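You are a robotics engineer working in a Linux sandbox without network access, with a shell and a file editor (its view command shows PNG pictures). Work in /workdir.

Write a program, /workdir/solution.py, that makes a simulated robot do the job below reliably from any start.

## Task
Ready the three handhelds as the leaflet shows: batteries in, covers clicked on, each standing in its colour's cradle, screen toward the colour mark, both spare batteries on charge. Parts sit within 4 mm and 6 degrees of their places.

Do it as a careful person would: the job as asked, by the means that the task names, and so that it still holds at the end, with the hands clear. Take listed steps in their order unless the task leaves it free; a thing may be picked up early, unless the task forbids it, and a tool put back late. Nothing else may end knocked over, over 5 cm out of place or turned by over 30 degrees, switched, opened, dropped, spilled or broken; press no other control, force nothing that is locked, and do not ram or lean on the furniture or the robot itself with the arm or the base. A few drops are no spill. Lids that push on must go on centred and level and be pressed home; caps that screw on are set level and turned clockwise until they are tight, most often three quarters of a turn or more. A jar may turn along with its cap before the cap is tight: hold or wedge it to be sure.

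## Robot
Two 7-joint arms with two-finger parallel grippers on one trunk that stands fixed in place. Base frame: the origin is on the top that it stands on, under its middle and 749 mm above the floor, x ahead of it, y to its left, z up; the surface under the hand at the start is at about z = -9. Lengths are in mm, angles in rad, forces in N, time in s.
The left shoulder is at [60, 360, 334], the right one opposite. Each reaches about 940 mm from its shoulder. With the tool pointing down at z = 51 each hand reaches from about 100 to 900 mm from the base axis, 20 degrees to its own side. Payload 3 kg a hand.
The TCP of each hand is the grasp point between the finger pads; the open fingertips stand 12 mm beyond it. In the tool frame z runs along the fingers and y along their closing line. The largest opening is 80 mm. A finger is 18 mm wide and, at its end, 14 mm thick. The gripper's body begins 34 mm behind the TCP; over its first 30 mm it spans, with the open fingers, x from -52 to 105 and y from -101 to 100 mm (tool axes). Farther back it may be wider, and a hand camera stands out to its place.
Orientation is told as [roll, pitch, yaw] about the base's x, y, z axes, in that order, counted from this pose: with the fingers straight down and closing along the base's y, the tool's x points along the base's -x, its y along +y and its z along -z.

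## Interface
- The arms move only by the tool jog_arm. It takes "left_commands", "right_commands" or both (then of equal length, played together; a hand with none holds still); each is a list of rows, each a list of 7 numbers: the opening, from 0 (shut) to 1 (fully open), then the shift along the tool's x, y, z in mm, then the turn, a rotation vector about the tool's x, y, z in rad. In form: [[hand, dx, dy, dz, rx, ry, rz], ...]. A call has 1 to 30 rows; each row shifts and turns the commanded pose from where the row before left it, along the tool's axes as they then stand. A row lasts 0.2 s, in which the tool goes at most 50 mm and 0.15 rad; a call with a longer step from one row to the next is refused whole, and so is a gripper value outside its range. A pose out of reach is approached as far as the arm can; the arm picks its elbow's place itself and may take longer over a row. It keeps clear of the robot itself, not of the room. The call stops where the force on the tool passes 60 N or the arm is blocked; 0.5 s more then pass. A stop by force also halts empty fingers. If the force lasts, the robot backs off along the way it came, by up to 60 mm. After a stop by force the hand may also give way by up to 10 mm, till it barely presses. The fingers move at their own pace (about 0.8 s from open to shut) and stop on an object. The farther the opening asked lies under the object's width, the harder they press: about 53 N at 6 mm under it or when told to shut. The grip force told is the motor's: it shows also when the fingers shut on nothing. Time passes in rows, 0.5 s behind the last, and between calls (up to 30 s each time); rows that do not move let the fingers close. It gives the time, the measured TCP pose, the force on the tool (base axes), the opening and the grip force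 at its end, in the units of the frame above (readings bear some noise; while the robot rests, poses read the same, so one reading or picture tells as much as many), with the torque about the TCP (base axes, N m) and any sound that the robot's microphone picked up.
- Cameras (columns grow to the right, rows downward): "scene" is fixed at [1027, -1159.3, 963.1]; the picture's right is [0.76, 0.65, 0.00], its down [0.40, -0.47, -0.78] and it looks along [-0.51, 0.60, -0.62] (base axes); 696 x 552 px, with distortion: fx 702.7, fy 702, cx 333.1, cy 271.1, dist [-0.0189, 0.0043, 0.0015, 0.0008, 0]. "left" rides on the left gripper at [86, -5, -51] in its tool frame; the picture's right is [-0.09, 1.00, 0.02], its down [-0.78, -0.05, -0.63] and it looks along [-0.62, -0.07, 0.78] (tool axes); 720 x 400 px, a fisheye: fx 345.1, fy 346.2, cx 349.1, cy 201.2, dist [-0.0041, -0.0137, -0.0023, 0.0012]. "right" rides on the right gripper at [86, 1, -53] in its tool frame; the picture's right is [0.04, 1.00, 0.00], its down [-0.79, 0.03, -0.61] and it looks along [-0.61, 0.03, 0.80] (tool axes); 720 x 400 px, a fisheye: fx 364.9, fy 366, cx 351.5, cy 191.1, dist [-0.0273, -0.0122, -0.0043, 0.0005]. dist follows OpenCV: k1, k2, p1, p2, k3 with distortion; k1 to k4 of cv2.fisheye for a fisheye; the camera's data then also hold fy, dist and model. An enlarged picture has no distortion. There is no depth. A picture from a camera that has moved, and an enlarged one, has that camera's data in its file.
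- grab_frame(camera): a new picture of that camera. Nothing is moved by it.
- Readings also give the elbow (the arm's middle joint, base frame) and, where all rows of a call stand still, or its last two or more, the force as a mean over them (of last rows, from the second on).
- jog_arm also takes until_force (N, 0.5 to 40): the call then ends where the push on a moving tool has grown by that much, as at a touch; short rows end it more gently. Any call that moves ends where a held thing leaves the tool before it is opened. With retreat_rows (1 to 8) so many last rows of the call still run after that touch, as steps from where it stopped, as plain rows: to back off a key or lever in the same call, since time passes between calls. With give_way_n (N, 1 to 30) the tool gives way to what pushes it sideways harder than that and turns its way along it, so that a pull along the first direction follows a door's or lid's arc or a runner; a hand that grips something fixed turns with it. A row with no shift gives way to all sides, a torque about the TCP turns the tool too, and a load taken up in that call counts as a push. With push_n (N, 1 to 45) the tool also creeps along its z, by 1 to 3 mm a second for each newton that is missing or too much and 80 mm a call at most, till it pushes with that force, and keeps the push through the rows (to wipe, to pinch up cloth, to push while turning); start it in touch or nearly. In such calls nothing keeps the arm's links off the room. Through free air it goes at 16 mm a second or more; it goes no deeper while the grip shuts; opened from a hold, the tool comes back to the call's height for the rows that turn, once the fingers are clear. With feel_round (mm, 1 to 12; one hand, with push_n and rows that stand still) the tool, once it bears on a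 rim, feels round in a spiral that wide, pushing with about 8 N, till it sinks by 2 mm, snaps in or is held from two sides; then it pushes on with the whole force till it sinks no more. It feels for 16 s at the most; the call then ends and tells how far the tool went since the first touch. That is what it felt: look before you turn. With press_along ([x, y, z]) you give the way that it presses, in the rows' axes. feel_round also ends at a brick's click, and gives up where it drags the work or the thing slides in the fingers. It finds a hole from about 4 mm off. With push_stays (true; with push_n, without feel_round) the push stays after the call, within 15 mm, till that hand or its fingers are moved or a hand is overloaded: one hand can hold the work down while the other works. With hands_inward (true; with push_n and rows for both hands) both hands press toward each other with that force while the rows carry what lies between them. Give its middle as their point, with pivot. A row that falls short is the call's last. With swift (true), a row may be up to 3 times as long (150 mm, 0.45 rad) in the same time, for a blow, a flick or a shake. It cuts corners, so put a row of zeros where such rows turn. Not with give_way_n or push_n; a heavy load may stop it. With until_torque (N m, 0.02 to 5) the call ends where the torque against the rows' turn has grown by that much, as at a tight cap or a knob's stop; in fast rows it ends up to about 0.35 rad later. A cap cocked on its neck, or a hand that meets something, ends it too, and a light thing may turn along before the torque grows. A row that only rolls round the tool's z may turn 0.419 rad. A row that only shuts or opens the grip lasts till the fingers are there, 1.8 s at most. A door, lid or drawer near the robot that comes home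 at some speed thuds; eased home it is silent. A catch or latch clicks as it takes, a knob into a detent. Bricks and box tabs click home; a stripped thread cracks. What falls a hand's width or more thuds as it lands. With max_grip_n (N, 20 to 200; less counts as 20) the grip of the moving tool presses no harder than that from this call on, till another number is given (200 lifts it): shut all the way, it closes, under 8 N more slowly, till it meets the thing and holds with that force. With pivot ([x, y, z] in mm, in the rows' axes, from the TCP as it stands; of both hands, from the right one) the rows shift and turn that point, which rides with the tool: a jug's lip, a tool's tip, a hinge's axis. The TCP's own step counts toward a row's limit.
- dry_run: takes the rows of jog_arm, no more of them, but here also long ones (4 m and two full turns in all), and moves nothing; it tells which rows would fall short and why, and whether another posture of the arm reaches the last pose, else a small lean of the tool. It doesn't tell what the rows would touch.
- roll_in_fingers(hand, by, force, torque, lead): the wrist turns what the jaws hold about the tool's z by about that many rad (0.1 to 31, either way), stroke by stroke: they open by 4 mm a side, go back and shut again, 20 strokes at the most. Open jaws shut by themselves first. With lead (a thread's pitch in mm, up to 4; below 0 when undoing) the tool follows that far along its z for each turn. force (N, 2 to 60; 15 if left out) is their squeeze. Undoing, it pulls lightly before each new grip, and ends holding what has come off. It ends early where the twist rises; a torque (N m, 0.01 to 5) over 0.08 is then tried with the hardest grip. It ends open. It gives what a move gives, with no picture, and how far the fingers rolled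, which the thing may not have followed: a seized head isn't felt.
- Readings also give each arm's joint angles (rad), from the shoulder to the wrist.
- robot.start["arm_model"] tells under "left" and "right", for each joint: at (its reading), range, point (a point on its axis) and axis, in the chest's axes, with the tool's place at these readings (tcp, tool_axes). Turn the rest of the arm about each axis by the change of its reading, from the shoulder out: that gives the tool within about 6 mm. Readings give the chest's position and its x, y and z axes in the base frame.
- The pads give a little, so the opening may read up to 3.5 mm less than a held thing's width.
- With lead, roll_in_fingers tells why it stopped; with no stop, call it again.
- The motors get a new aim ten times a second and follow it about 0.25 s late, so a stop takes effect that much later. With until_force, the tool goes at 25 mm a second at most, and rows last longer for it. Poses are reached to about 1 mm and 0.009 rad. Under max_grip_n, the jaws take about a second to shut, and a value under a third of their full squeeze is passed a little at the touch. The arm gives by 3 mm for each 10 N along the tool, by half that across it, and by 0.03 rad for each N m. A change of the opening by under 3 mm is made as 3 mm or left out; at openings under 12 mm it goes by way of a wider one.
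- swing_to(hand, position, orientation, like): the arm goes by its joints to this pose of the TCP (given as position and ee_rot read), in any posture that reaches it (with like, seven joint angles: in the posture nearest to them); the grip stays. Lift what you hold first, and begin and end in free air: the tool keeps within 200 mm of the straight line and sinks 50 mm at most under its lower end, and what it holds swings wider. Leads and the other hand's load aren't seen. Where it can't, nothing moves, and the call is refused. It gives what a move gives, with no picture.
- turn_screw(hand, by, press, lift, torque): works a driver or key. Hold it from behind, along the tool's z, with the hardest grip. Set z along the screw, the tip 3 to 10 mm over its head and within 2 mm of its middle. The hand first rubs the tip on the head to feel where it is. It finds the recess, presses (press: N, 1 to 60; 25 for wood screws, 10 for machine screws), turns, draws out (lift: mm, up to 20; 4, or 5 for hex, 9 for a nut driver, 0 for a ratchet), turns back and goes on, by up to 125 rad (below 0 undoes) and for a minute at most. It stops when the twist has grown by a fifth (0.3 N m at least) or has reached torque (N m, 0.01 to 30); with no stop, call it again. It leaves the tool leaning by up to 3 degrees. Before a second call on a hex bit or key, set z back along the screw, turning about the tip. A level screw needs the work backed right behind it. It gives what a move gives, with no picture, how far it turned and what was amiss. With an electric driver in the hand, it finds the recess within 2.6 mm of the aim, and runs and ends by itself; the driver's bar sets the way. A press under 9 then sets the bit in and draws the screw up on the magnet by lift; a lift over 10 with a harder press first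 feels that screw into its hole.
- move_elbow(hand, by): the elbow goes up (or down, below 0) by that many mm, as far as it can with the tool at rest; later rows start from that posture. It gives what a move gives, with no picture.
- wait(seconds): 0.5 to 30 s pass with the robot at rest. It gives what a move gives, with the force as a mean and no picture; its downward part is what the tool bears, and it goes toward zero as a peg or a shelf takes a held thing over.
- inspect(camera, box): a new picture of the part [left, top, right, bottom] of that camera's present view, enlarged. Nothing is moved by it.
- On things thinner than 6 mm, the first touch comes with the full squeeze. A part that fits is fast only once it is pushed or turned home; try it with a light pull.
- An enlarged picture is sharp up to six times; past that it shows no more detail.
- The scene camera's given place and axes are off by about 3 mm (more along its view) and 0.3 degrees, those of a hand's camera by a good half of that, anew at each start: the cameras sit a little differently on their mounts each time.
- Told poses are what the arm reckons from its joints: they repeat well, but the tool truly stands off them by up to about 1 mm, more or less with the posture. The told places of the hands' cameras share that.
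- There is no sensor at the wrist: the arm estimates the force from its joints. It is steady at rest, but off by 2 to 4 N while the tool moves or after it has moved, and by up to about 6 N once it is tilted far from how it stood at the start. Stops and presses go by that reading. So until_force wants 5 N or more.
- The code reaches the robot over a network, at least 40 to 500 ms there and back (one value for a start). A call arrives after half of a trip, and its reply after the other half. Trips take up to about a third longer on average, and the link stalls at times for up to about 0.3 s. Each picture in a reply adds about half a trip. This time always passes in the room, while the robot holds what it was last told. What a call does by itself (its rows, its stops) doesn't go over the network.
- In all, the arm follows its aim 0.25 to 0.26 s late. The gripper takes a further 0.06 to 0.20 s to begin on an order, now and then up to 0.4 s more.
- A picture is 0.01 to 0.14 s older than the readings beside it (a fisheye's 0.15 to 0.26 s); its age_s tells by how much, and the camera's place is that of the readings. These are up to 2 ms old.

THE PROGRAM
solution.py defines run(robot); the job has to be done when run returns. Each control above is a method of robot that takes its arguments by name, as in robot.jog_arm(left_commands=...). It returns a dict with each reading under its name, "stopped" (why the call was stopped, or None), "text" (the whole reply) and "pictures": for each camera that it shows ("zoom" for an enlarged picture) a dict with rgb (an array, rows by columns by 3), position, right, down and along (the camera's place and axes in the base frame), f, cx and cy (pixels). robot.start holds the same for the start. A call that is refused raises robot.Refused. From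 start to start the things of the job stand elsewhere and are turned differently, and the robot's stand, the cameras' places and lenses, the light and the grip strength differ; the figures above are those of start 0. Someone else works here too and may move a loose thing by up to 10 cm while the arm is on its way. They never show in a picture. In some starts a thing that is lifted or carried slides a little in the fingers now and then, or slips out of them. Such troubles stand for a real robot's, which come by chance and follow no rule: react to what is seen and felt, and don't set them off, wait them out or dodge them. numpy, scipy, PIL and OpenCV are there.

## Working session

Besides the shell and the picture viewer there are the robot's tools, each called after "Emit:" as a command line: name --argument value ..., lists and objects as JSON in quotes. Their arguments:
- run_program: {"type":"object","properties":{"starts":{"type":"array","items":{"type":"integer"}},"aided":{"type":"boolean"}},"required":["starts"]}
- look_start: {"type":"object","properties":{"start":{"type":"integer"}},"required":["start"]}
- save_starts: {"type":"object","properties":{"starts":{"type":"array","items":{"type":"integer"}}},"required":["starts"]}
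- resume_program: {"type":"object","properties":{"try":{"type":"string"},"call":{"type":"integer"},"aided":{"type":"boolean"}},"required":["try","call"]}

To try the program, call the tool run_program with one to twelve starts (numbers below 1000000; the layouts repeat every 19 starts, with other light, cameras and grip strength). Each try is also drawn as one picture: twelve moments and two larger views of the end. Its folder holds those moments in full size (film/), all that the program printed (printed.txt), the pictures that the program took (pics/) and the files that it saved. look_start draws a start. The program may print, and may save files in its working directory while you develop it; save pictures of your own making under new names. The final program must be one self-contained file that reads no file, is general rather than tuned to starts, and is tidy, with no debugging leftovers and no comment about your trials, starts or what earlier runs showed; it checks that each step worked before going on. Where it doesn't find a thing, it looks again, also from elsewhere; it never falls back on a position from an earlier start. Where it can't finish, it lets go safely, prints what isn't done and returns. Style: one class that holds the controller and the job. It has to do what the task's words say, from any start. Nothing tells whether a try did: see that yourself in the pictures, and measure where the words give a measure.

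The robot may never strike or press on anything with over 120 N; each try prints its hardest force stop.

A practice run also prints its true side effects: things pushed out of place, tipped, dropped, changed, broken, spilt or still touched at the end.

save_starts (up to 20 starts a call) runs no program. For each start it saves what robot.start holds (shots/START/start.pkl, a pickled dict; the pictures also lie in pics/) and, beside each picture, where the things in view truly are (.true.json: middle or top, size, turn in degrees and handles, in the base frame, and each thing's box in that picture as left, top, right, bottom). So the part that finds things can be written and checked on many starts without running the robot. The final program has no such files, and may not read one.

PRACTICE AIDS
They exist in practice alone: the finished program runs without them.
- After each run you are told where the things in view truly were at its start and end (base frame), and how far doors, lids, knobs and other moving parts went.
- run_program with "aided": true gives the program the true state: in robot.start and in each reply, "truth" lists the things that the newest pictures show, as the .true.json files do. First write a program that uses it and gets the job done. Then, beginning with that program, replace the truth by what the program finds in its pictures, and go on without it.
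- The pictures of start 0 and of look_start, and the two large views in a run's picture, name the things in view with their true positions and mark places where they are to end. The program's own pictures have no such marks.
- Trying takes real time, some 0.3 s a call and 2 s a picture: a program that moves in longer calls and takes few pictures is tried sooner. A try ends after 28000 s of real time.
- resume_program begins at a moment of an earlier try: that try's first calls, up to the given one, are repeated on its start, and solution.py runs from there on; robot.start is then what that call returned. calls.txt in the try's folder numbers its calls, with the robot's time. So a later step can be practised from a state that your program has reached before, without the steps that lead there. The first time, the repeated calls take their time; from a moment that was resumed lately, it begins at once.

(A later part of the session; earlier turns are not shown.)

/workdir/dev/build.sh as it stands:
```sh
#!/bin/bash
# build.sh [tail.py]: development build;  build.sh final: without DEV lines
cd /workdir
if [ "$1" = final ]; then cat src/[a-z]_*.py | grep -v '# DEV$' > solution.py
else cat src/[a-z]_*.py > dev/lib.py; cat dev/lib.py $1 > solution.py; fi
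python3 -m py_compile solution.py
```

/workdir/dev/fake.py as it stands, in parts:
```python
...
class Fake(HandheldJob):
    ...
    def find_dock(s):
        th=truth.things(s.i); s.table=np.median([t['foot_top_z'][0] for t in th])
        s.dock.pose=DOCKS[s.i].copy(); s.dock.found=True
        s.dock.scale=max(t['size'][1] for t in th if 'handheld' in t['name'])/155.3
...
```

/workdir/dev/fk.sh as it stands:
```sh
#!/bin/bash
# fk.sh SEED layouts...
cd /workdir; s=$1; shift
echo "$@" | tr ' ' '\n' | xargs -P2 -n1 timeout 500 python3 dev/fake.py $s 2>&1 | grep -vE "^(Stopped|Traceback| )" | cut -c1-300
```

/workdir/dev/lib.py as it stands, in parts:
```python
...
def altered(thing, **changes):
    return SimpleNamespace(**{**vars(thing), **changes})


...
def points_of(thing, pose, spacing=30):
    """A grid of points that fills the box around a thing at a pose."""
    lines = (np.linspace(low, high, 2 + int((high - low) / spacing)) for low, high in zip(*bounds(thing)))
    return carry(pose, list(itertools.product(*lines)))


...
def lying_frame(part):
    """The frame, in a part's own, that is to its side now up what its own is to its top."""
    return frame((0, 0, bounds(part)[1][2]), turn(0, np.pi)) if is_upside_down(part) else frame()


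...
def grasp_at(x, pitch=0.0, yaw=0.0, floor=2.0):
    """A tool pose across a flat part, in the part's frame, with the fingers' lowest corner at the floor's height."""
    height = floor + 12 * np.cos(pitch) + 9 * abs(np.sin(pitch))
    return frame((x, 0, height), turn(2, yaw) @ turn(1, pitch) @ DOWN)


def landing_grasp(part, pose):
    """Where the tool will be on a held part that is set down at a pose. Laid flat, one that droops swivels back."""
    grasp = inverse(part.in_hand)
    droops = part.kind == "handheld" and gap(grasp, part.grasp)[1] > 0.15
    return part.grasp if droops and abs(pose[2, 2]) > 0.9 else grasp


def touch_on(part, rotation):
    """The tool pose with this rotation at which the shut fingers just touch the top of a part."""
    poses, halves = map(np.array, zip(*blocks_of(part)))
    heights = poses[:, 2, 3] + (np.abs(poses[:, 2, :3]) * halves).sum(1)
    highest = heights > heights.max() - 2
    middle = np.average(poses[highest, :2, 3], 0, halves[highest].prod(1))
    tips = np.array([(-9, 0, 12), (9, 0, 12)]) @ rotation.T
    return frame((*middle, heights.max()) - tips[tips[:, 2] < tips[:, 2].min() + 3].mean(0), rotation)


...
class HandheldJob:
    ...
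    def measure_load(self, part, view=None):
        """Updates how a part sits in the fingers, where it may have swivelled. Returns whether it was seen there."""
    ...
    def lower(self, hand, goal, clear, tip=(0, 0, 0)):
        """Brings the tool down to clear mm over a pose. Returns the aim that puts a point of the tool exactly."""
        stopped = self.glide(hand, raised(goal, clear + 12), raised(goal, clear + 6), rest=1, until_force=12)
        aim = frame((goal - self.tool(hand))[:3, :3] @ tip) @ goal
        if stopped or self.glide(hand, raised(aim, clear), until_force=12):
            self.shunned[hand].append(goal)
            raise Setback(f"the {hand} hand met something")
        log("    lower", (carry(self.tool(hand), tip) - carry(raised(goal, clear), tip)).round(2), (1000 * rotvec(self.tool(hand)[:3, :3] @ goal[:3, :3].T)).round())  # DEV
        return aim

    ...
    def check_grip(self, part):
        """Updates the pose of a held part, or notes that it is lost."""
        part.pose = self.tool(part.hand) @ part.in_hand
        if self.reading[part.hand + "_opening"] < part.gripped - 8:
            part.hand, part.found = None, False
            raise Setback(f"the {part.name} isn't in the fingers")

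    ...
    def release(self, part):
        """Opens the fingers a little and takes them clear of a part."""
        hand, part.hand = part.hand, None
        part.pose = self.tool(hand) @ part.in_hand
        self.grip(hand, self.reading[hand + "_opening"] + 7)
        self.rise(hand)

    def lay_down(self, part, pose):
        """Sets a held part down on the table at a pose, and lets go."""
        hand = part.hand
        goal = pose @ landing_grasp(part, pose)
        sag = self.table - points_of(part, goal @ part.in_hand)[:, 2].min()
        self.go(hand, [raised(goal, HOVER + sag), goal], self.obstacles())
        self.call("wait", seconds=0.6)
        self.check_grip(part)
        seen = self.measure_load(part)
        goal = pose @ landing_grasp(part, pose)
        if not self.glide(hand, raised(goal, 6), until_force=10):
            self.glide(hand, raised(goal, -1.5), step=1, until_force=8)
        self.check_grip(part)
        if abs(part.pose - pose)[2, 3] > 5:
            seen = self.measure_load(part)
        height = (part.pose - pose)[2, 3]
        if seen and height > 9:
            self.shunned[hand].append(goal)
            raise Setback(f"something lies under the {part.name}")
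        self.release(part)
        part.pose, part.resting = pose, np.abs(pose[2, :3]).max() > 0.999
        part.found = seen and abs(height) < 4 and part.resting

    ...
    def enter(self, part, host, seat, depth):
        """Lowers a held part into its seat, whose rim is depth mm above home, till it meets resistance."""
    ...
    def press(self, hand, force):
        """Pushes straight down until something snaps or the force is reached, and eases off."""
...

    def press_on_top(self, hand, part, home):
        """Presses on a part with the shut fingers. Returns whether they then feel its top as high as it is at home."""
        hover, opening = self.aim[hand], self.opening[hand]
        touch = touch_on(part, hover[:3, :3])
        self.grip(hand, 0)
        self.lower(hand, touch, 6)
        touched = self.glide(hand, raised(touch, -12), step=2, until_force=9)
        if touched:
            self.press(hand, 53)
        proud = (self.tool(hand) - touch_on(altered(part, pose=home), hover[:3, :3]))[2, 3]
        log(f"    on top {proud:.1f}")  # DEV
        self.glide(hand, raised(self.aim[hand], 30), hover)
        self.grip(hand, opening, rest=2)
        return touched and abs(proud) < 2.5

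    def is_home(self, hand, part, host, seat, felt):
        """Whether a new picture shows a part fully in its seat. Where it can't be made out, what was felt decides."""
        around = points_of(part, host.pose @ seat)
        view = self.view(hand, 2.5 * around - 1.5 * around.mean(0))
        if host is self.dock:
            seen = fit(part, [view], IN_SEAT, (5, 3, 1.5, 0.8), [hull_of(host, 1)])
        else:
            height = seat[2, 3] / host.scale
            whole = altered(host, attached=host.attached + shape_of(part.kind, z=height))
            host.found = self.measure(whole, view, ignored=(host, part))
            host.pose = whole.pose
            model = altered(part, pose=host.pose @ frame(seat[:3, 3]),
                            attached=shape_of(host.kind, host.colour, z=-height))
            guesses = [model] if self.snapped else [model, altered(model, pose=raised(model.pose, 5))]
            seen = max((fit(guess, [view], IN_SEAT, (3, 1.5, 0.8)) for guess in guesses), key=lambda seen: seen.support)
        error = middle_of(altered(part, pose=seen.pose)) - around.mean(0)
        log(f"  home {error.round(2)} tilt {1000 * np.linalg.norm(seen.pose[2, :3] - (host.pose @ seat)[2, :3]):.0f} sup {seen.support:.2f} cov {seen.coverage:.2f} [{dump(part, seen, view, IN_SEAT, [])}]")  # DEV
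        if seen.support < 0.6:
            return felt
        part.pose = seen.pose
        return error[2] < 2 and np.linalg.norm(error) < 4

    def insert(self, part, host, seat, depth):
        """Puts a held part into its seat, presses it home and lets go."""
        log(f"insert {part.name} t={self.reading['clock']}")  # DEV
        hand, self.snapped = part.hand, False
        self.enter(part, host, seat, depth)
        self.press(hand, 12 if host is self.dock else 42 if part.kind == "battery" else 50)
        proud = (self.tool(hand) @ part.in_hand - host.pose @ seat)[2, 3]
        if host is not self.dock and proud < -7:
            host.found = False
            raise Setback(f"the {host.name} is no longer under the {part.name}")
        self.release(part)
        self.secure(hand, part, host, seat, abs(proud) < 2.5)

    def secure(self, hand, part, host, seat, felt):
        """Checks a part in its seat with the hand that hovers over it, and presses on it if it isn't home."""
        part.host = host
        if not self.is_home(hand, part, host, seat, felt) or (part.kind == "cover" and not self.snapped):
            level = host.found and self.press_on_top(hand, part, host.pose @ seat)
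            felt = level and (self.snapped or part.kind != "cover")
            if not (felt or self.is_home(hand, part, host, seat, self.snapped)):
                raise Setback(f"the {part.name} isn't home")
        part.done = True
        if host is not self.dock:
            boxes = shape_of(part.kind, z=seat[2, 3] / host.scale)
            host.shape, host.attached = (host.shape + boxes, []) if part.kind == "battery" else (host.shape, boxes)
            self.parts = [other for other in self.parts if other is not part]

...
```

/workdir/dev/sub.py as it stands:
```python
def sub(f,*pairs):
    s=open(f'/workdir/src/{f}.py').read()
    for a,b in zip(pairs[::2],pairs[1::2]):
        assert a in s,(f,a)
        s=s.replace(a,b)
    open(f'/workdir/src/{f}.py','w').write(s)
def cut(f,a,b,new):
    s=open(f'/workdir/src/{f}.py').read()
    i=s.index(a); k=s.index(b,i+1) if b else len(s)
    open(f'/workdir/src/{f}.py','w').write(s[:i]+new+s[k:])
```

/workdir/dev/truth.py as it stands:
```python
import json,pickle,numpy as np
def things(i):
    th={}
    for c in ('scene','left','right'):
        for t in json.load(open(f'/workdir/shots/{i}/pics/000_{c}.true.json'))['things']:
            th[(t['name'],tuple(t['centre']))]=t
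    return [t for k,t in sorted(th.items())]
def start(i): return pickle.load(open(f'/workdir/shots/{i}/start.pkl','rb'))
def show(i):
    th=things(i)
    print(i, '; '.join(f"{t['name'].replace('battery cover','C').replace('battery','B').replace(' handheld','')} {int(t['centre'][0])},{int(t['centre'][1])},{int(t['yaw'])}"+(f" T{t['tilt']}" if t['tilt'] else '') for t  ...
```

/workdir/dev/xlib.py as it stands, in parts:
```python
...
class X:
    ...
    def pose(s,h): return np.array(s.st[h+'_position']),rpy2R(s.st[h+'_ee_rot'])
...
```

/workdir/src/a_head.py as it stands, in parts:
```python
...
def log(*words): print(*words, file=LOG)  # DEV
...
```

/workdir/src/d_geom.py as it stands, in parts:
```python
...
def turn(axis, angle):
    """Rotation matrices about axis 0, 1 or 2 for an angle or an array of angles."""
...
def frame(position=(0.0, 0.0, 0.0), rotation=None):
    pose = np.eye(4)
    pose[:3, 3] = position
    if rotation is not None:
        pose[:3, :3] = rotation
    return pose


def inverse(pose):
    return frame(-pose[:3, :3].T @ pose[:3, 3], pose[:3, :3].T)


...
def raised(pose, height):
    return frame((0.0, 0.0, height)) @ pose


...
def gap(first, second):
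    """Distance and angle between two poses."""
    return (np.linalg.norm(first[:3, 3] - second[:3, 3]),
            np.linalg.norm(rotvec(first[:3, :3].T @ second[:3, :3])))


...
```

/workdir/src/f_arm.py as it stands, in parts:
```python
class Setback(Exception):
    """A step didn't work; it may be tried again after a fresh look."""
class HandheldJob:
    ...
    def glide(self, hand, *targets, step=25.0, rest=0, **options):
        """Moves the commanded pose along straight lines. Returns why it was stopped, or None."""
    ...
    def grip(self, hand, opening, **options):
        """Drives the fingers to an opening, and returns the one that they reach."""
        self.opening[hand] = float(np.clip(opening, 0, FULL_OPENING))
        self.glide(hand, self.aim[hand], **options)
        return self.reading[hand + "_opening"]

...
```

```bash
cd /workdir && sed -i 's/s.dock.pose=DOCKS/s.dock=next(possible_docks()); s.dock.pose=DOCKS/' dev/fake.py; for s in 138 136; do grep -B7 -A3 "passed its limit" runs/037_start$s/log.txt | cut -c1-230; echo; done; n=$(grep -n "SETBACK" runs/037_start143/log.txt | head -1 | cut -d: -f1); sed -n "$((n-12)),\$p" runs/037_start143/log.txt | grep -v -E "lower|refused" | cut -c1-150 | head -48
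```

```text
    lower [0.13 0.37 0.5 ] [-2.  3. -1.]
    grip 48.2 of 48.5 [-0.26 -0.11  0.22] [-0.4  0.1  2.4]
insert cover t=303.2
  see cover d [ 0.    0.29 -0.39] r [ 0. -1. -1.] sup 0.91 cov 0.65 [27]
  see yellow handheld d [-0.47 -0.37  0.04] r [0. 0. 7.] sup 0.97 cov 0.65 [28]
    lower [ 0.12  0.24 -0.14] [-1.  2.  2.]
    in [0.14 0.95 0.81] [-0.5 -1.3  8. ]
    t=319.2 jog_arm ['stopped in row 4 (right hand): the force on the tool passed its limit at 111 N (the readings are from after the stop); the commanded pose is now the measured one']
    press [ 0.6  1.6 -1.8] [-1.3 -4.5 13.1] False
  see yellow handheld d [ 0.13 -3.62 -0.57] r [ 0.  0. 14.] sup 0.98 cov 1.00 [29]
  home [-2.46  2.17  1.21] tilt 4 sup 0.95 cov 1.00 [30]

    press [-0.  -0.2  1.7] [-1.5  0.5  4.7] True
  see blue handheld d [-0.12  2.76 -0.4 ] r [ 0.  0. -4.] sup 0.92 cov 1.00 [32]
  home [-0.44  2.75 -0.02] tilt 2 sup 0.99 cov 1.00 [33]
choose cost 3.38 ('the red handheld in its cradle', 'left', array([310., 182.,  10.]))
pick red handheld left t=421.8
  see red handheld d [-0.32 -0.03 -0.72] r [ 0.  0. -3.] sup 0.97 cov 1.00 [34]
    lower [0.69 0.12 0.18] [-1.  3. -3.]
    t=444.9 jog_arm ['stopped in row 1 (left hand): the force on the tool passed its limit at 60 N (the readings are from after the stop); the commanded pose is now the measured one']
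    grip 56.6 of 56.4 [-0.06 -0.9  -1.49] [ 2.  -0.5  2.7]
    rear 0.85
  see red handheld d [ 0.23 -0.35  0.5 ] r [ 1. -7. -4.] sup 0.98 cov 0.67 [35]

  see yellow handheld d [-0.29 -0.16  0.32] r [0. 0. 3.] sup 0.81 cov 1.00 [9]
  home [0.47 0.52 0.82] tilt 3 sup 1.00 cov 1.00 [10]
choose cost inf None
relocate blue handheld left [ 215. -267.] -> [314. 122.] cost 4.30
pick blue handheld left t=142.5
  see blue handheld d [ 0.21 -0.07  0.61] r [0. 0. 3.] sup 0.98 cov 1.00 [11]
    grip 52.9 of 53.3 [-0.46 -0.02  0.04] [-2.3  1.8  1. ]
  see blue handheld d [ -8.16  -0.3  -14.66] r [ -2. 329.  -4.] sup 0.96 cov 0.85 [12]
  see blue handheld d [-1.61 -0.35 -4.88] r [ -2. 101.   0.] sup 0.93 cov 0.93 [13]
  see blue handheld d [-0.25 -0.17 -0.48] r [-2.  1. -1.] sup 0.98 cov 0.92 [14]
  see blue handheld d [-0.1  -0.19  0.34] r [-1. -5. -0.] sup 0.97 cov 0.93 [15]
SETBACK something lies under the blue handheld
choose cost inf None
relocate blue handheld left [325. 123.] -> [405. 166.] cost 2.33
  see blue handheld d [0.33 0.52 0.08] r [-1.  2.  0.] sup 0.92 cov 0.92 [16]
  see blue handheld d [0.38 0.26 2.99] r [  1. -49.   1.] sup 0.94 cov 0.92 [17]
SETBACK something lies under the blue handheld
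choose cost inf None
relocate blue handheld left [415. 166.] -> [405. 166.] cost 2.29
  see blue handheld d [ 0.58 -0.1  -0.22] r [ 1. -2. -0.] sup 0.97 cov 0.92 [18]
  see blue handheld d [ 0.15 -0.28  0.56] r [  1. -25.  -0.] sup 0.99 cov 0.86 [19]
SETBACK something lies under the blue handheld
choose cost inf None
relocate blue handheld left [412. 171.] -> [404. 121.] cost 2.34
  see blue handheld d [0.07 0.06 0.46] r [ 1.  0. -0.] sup 0.97 cov 0.86 [20]
  see blue handheld d [0.38 0.14 1.77] r [  1. -34.  -0.] sup 0.98 cov 0.84 [21]
SETBACK something lies under the blue handheld
choose cost inf None
relocate blue handheld left [410. 125.] -> [360. 166.] cost 2.37
  see blue handheld d [-0.26 -0.18 -0.26] r [ 0.  1. -0.] sup 0.96 cov 0.84 [22]
  see blue handheld d [0.62 0.06 1.61] r [  0. -29.   1.] sup 0.92 cov 0.82 [23]
SETBACK something lies under the blue handheld
choose cost inf None
relocate blue handheld left [368. 167.] -> [360. 166.] cost 2.40
  see blue handheld d [-0.17  0.07 -0.03] r [ 0.  0. -1.] sup 0.95 cov 0.82 [24]
  see blue handheld d [ 0.4  -0.02  0.02] r [ 0. -8.  0.] sup 0.96 cov 0.82 [25]
SETBACK something lies under the blue handheld
choose cost inf None
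relocate blue handheld left [365. 170.] -> [314. 122.] cost 2.64
  see blue handheld d [0.07 0.17 0.38] r [ 0. -0. -1.] sup 0.92 cov 0.82 [26]
  see blue handheld d [0.43 0.01 1.81] r [ -0. -34.   0.] sup 0.89 cov 0.80 [27]
SETBACK something lies under the blue handheld
choose cost inf None
relocate blue handheld left [319. 126.] -> [269. 123.] cost 2.75
  see blue handheld d [-0.01 -0.22 -0.09] r [ 0.  1. -1.] sup 0.90 cov 0.80 [28]
  see blue handheld d [0.66 0.03 2.04] r [ -0. -43.   1.] sup 0.88 cov 0.78 [29]
SETBACK something lies under the blue handheld
relocate blue handheld left [274. 123.] -> [269. 123.] cost 0.20
```

```bash
cd /workdir && grep -A10 "passed its limit" runs/037_start138/log.txt | tail -7| cut -c1-130; grep -E -B1 "press" runs/037_start138/log.txt | grep -E "press|  in " | head -12; grep -B6 -A2 " 319.2" runs/037_start138/calls.txt | tr '\n' ';'; echo; python3 - <<'E'
import re,glob,numpy as np
R={'battery':[],'cover':[]}
for f in sorted(glob.glob('/workdir/runs/03[4-7]_*/log.txt')):
    k=None;n=0
    for l in open(f):
        if l.startswith('insert'): k=l.split()[1]; n+=1; first=True
        if l.startswith('    in '): i=[float(x) for x in re.findall(r'-?\d+\.?\d*',l)]
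        if l.startswith('    press') and k in R and first:
            first=False; p=[float(x) for x in re.findall(r'-?\d+\.?\d*',l)]
            if n<=7 and (k=='cover' or n<=4): R[k].append((i[2],np.hypot(*p[:2]),p[2],p[5],'True' in l,int(f.split('start')[1].split('/')[0])))
np.set_printoptions(suppress=True,precision=1,linewidth=200)
for k,v in R.items():
    v=np.array(v); print(k,len(v)); print(np.percentile(v[:,:5],[0,10,50,90,100],axis=0)); odd=v[(v[:,1]>1.3)|(v[:,2]>0.6)]; print(len(odd)); print(odd.T)
E
```

```text
    lower [ 0.51  0.36 -0.65] [-7.  2.  2.]
    t=337.8 jog_arm ['heard: snap']
    press [ 1.   1.7 -1.8] [-3.  -8.9 46.1] True
    on top 1.0
choose cost 4.30 ("the blue handheld's cover", 'right', array([ 357., -401.,    1.]))
pick cover right t=343.0
  see cover d [-0.63 -1.37 -0.67] r [0. 0. 0.] sup 1.00 cov 1.00 [31]
    in [-0.03  0.61  3.98] [ 0.4 -0.3 -2. ]
    press [ 0.4  1.3 -5.5] [-0.5 -5.7 36.8] False
    in [ 0.41 -0.75  5.92] [-1.8  2.8  1.1]
    press [ 0.8 -1.4 -7.7] [ 3.1 -2.8 39.6] False
    in [0.49 0.37 3.21] [ 1.   0.4 -1.8]
    press [ 0.6  1.5 -4.6] [-2.9  1.6 36.9] False
    press [ 0.5  1.9 -5.5] [ 0.  -0.9 27.3] True
    press [ 0.6  1.6 -1.8] [-1.3 -4.5 13.1] False
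    press [ 1.   1.7 -1.8] [-3.  -8.9 46.1] True
    press [-0.3  0.5 -1.5] [-0.7  0.  32.1] True
    in [-0.2   0.14 -0.7 ] [-0.4 -1.3 -0.3]
    press [0.7 1.1 1.2] [-0.9 -2.   7.6] False
194 310.3 s jog_arm;195 311.8 s jog_arm;196 312.6 s jog_arm;197 314.6 s jog_arm;198 316.2 s jog_arm;199 317.8 s jog_arm;200 319.2 s jog_arm;201 320.0 s jog_arm;202 320.8 s jog_arm;
battery 140
[[-0.2  0.1 -9.7 -0.7  0. ]
 [ 0.3  0.6 -7.1 36.8  0. ]
 [ 2.4  1.6 -2.9 40.7  0. ]
 [ 6.5  2.3  1.6 44.7  0. ]
 [ 8.2  3.   2.3 50.6  0. ]]
97
[[  6.4   0.7   2.    5.4   6.2   6.4   3.1   5.8   2.1   3.7   4.2   0.3   0.8   0.4   1.2   0.7   0.5   5.8   5.8   8.2   1.8   2.3   3.8   6.6   6.3   2.4   2.7   1.1   5.8   6.5   5.9   6.6
    0.2   0.5   0.7   1.2   0.5   0.7   1.    3.4   0.6   3.2   1.6   1.4   1.6   2.    4.3   0.3   2.2   0.7   0.4   1.1   0.4   6.2   6.8   0.3   0.5   0.4   1.4   6.4   6.5   4.1   1.1   2.
    1.7   0.3   0.7   0.3   0.1  -0.2   0.2   6.6   7.1   6.5   0.8   0.5   0.5   4.    5.9   3.2   5.9   6.    5.8   5.8   1.5   1.3   6.1   5.7   6.4   6.8   3.8   0.2   0.5   1.3   0.2   0.2
    0.5]
 [  1.4   1.    2.4   1.8   1.7   1.4   1.7   1.3   1.8   2.1   2.2   1.5   1.6   1.7   1.3   1.6   2.1   1.7   1.7   1.7   1.9   1.9   2.2   1.7   1.4   1.5   1.4   2.4   2.1   1.6   2.6   1.7
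    0.7   0.4   0.4   1.9   2.5   1.7   2.    1.9   1.5   1.8   2.2   2.3   2.4   2.1   1.7   1.9   1.9   1.4   1.2   1.6   2.1   2.5   1.3   1.9   1.8   1.6   2.1   1.4   1.4   1.5   2.5   2.6
    1.7   2.1   1.4   2.    2.1   1.6   1.7   1.5   2.8   1.5   1.5   2.    2.4   1.4   1.6   1.6   2.2   2.3   2.5   2.2   3.    2.5   1.8   1.9   1.6   2.3   1.9   1.7   1.6   2.3   1.7   0.9
    2. ]
 [ -7.4   1.8   1.8  -5.5  -6.1  -6.9  -3.2  -5.7  -2.7  -4.9  -6.5   2.2   1.1   1.3   1.8   2.    1.8  -6.8  -6.   -8.1  -2.1  -2.7  -4.3  -7.3  -6.6  -2.8  -3.1   1.4  -5.9  -6.1  -6.4  -6.8
    1.3   1.5   1.3   1.3   2.    1.3  -1.3  -3.   -0.8  -3.9   0.8   0.7   0.8   1.   -4.6   2.2   1.9   1.7   1.6   1.5  -1.2  -7.1  -8.8   1.1  -0.5   1.6   0.9  -6.8  -7.   -5.6   1.   -2.
    2.1  -1.8   0.1   0.6  -1.2   1.    1.3  -6.3  -7.1  -5.9   1.1   1.    2.3  -5.5  -7.7  -4.6  -5.9  -6.5  -6.2  -6.2   1.5   1.6  -6.2  -6.1  -6.5  -6.8  -3.4  -0.7  -0.9   1.6   2.    1.9
   -0.4]
 [ 38.7  40.9  41.4  43.4  50.4  37.1  40.6  36.5  43.2  40.   34.2  41.6  41.6  41.5  39.5  41.3  41.1  42.1  40.4  34.   35.6  38.4  38.8  36.6  39.2  35.3  35.7  41.4  39.   39.3  38.6  39.6
   41.7  41.8  45.1  46.4  42.3  45.4  41.3  38.6  41.6  40.3  44.7  43.4  41.9  45.   46.6  42.1  41.9  41.3  41.4  39.2  47.   39.1  40.5  42.1  40.4  41.2  41.4  41.6  40.7  37.3  42.6  37.4
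   41.8  39.9  43.5  42.5  45.2  47.4  40.7  50.6  38.2  36.3  41.6  46.   41.4  36.8  39.6  36.9  40.8  37.7  38.5  40.6  44.3  42.5  38.   41.2  40.2  39.1  37.3  40.9  40.3  41.2  47.   44.2
   42.3]
 [  0.    0.    0.    0.    0.    0.    0.    0.    0.    0.    0.    0.    0.    0.    0.    0.    0.    0.    0.    0.    0.    0.    0.    0.    0.    0.    0.    0.    0.    0.    0.    0.
    0.    0.    0.    0.    0.    0.    0.    0.    0.    0.    0.    0.    0.    0.    0.    0.    0.    0.    0.    0.    0.    0.    0.    0.    0.    0.    0.    0.    0.    0.    0.    0.
    0.    0.    0.    0.    0.    0.    0.    0.    0.    0.    0.    0.    0.    0.    0.    0.    0.    0.    0.    0.    0.    0.    0.    0.    0.    0.    0.    0.    0.    0.    0.    0.
    0. ]
 [101.  103.  103.  104.  104.  105.  107.  107.  107.  108.  108.  109.  111.  111.   98.   98.   98.   99.   99.  106.  110.  110.  110.  112.  112.  117.  117.  117.  118.  118.  120.  120.
  122.  122.  122.  123.  123.  123.  124.  124.   81.   81.   81.   83.   83.   83.  125.  125.  125.  126.  126.  126.  127.  127.  128.  129.  129.  129.  130.  131.  131.  132.  132.  133.
  133.  134.  134.  134.  129.  129.  129.  136.  136.  136.  137.  137.  137.  138.  138.  138.  139.  139.  139.  140.  140.  140.  142.  142.  142.  144.  144.  145.  145.  145.  146.  146.
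  146. ]]
cover 135
[[-1.   0.1 -5.5 -3.3  0. ]
 [-0.   0.2 -1.6  1.3  1. ]
 [ 1.1  0.7  0.  15.8  1. ]
 [ 1.6  1.9  2.2 34.3  1. ]
 [ 2.1  3.1  2.4 56.   1. ]]
64
[[  1.2   1.3   0.9   1.1   1.3   0.2  -0.    0.3   1.5   1.2   1.5   0.9  -1.    0.3   1.1   1.2   0.8   0.6  -0.6   1.4   1.2   1.    0.5  -0.1   1.4   1.1   1.2   0.4   1.5   0.7   1.4   1.
    1.4   0.1  -0.6  -0.2   1.5   0.6   1.2   1.9   1.3   0.7   0.7   1.8   0.9   1.1  -0.6   0.4  -0.3   1.2   1.4   0.8   0.8   0.6   1.3   0.4   1.2   0.2   0.2  -0.6  -0.1   1.3   1.2   1.3]
 [  2.    2.4   1.9   1.7   1.6   0.3   0.1   0.9   1.2   0.5   2.4   1.5   0.4   1.4   1.1   2.2   0.5   2.6   0.4   1.9   0.8   0.7   1.3   0.3   3.1   0.1   1.3   2.    1.6   0.4   0.3   1.6
    2.2   1.4   0.1   0.6   0.5   1.5   1.7   1.7   2.2   0.8   1.7   1.7   1.3   1.1   0.2   0.9   0.2   2.1   2.    1.7   1.4   1.    1.7   0.4   0.3   0.7   0.4   0.3   0.6   2.7   2.4   2.3]
 [  1.8   2.    1.9   2.1  -1.2   2.2   2.    2.3   2.3   2.1   2.1   1.9   1.    2.3   2.    1.8   1.6   1.3   1.4  -1.4   2.1   2.    1.6   1.9   2.2   2.2   2.2   1.4  -1.3   1.7   2.2   2.2
    2.3  -3.5   1.4   1.8   2.1   1.5   1.9  -1.4   2.2   1.3   1.4  -1.7  -1.2   2.1   1.4   2.4   1.7   1.9  -5.5  -1.8   1.5   1.5  -1.2   1.5   2.2   2.2   2.2   1.4   1.9  -1.6   1.9   2. ]
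 [ 32.3  26.3  14.9  15.8  23.2   5.7   5.8   8.5  14.5  15.1  24.4  27.2   3.3   6.7  24.9  25.4  14.7  24.2  -1.   17.2  20.1  19.2  14.5   4.5  20.9  17.4  18.4  11.8  21.3  19.4  14.4  17.6
   17.3  51.5   5.6   8.5  18.2  13.6  34.4  18.2  18.3  29.6  37.   37.3  14.5  15.6   1.6   5.9   4.7  38.4  27.3  13.1  15.1   7.   20.9  13.6  18.4  10.8   7.4   4.8   4.7  26.7  30.4  35.5]
 [  1.    1.    1.    1.    1.    1.    1.    1.    1.    1.    1.    1.    1.    1.    1.    1.    1.    1.    1.    1.    1.    1.    1.    1.    1.    1.    1.    1.    1.    1.    1.    1.
    1.    0.    1.    1.    1.    1.    1.    1.    1.    1.    1.    1.    1.    1.    1.    1.    1.    1.    1.    0.    1.    1.    1.    1.    1.    1.    1.    1.    1.    1.    1.    1. ]
 [101.  103.  108.  108.  108.  109.  109.  111.  111.   99.  110.  112.  117.  117.  118.  120.  122.  123.  124.   81.   83.   83.   97.  125.  125.  126.  127.  127.  127.  128.  128.  129.
  129.  130.  131.  131.  132.  132.  133.  133.  133.  134.  135.  135.   97.  129.  136.  136.  136.  137.  138.  138.  139.  139.  140.  140.  141.  142.  142.  145.  145.  146.  146.  146. ]]
```

```bash
cd /workdir && rm -rf /tmp/src_037; cp -r src /tmp/src_037; cat > /tmp/e.py <<'E'
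exec(open('dev/sub.py').read())
cut('e_things','def landing_grasp','def touch_on','''def landing_grasp(part, pose):
    """Where the tool will be on a held part that is set down at a pose.

    The hand can lean only so far over the table. A part that droops by more swivels back as it is laid flat.
    """
    if abs(pose[2, 2]) < 0.9:
        return inverse(part.in_hand)
    tool = lying_frame(part) @ inverse(part.in_hand)
    pitch = np.arctan2(tool[2, 0], -tool[2, 2])
    lean = np.clip(pitch, -0.42, 0.87)
    tool = tool @ frame(rotation=turn(1, lean - pitch))
    tool[2, 3] = max(tool[2, 3], grasp_at(0, lean, floor=1.5)[2, 3])
    return lying_frame(part) @ tool


''')
cut('i_handle','''        if not self.glide(hand, raised(goal, 6), until_force=10):''','''            self.shunned[hand].append(goal)
            raise Setback(f"something lies''','''        swivel = gap(goal @ part.in_hand, pose)[1]
        if not self.glide(hand, raised(goal, 6), until_force=25 if swivel > 0.1 else 10):
            self.glide(hand, raised(goal, -1.5), step=1, until_force=8)
        self.check_grip(part)
        if abs(part.pose - pose)[2, 3] > 5:
            seen = self.measure_load(part)
        height = (part.pose - pose)[2, 3]
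        if seen and points_of(part, part.pose)[:, 2].min() > self.table + 8:
''')
cut('i_handle','    def press_on_top','    def is_home','''    def press_on_top(self, hand, part, home, force):
        """Presses on a part with the shut fingers. Returns whether it was felt, and a cover heard, to go home."""
        hover, opening = self.aim[hand], self.opening[hand]
        touch = touch_on(part, hover[:3, :3])
        self.grip(hand, 0)
        self.glide(hand, raised(touch, 25))
        aim = self.lower(hand, touch, 5)
        touched = self.glide(hand, raised(aim, -14), step=2, until_force=9)
        if touched:
            self.press(hand, force)
        proud = (self.tool(hand) - touch_on(altered(part, pose=home), hover[:3, :3]))[2, 3]
        log(f"    on top {proud:.1f}")  # DEV
        self.glide(hand, raised(self.aim[hand], 20), hover)
        self.grip(hand, opening, rest=2)
        return touched and abs(proud) < 2.5 and (self.snapped or part.kind != "cover")

''')
cut('i_handle','''    def insert(''','''        part.done = True''','''    def insert(self, part, host, seat, depth):
        """Sets a held part gently into its seat, lets go, and secures it there."""
        log(f"insert {part.name} t={self.reading['clock']}")  # DEV
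        hand, self.snapped = part.hand, False
        self.enter(part, host, seat, depth)
        self.press(hand, 12)  # in a hard push the pads might slide off the part's sides
        proud = (self.tool(hand) @ part.in_hand - host.pose @ seat)[2, 3]
        if host is not self.dock and proud < -7:
            host.found = False
            raise Setback(f"the {host.name} is no longer under the {part.name}")
        self.release(part)
        self.secure(hand, part, host, seat, abs(proud) < 2.5)

    def secure(self, hand, part, host, seat, felt):
        """Presses a part in a handheld home. Checks any part in its seat, and presses harder if it isn't home."""
        part.host = host
        if host is not self.dock:
            felt = self.snapped or self.press_on_top(hand, part, host.pose @ seat, 48)
        if not (self.is_home(hand, part, host, seat, felt) and (felt or host is self.dock)):
            felt = host.found and self.press_on_top(hand, part, host.pose @ seat, 55)
            if not (felt or self.is_home(hand, part, host, seat, self.snapped)):
                raise Setback(f"the {part.name} isn't home")
''')
E
python3 /tmp/e.py; dev/build.sh; for f in src/*.py; do awk -v f=$(basename $f .py) 'length>120 && !/# DEV$/ {print f":"NR":"$0}' $f; done; grep -h "heard" runs/03[4-7]*/log.txt | grep -o "heard: [a-z ,]*" | sort | uniq -c; timeout 500 dev/fk.sh 0 3 10 2>&1 | tail -4 | cut -c1-200
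```

```text
    136 heard: snap
      2 heard: thud
3 78s left 0 maxpick 4.1 rred rblu rbat rbat []
10 79s left 0 maxpick 3.3 rblu ryel rbat rbat []
```

```bash
cd /workdir; wc -l src/* solution.py; ls runs | tail -15
```

```text
    24 src/a_head.py
    32 src/b_robot_const.py
    53 src/c_shapes.py
   146 src/d_geom.py
   186 src/e_things.py
   268 src/e_vision.py
   292 src/f_arm.py
   302 src/g_look.py
   203 src/h_plan.py
   269 src/i_handle.py
   168 src/j_job.py
  1943 solution.py
  3886 total
036_start134
036_start135
036_start97
037_start129
037_start136
037_start137
037_start138
037_start139
037_start140
037_start141
037_start142
037_start143
037_start144
037_start145
037_start146
```

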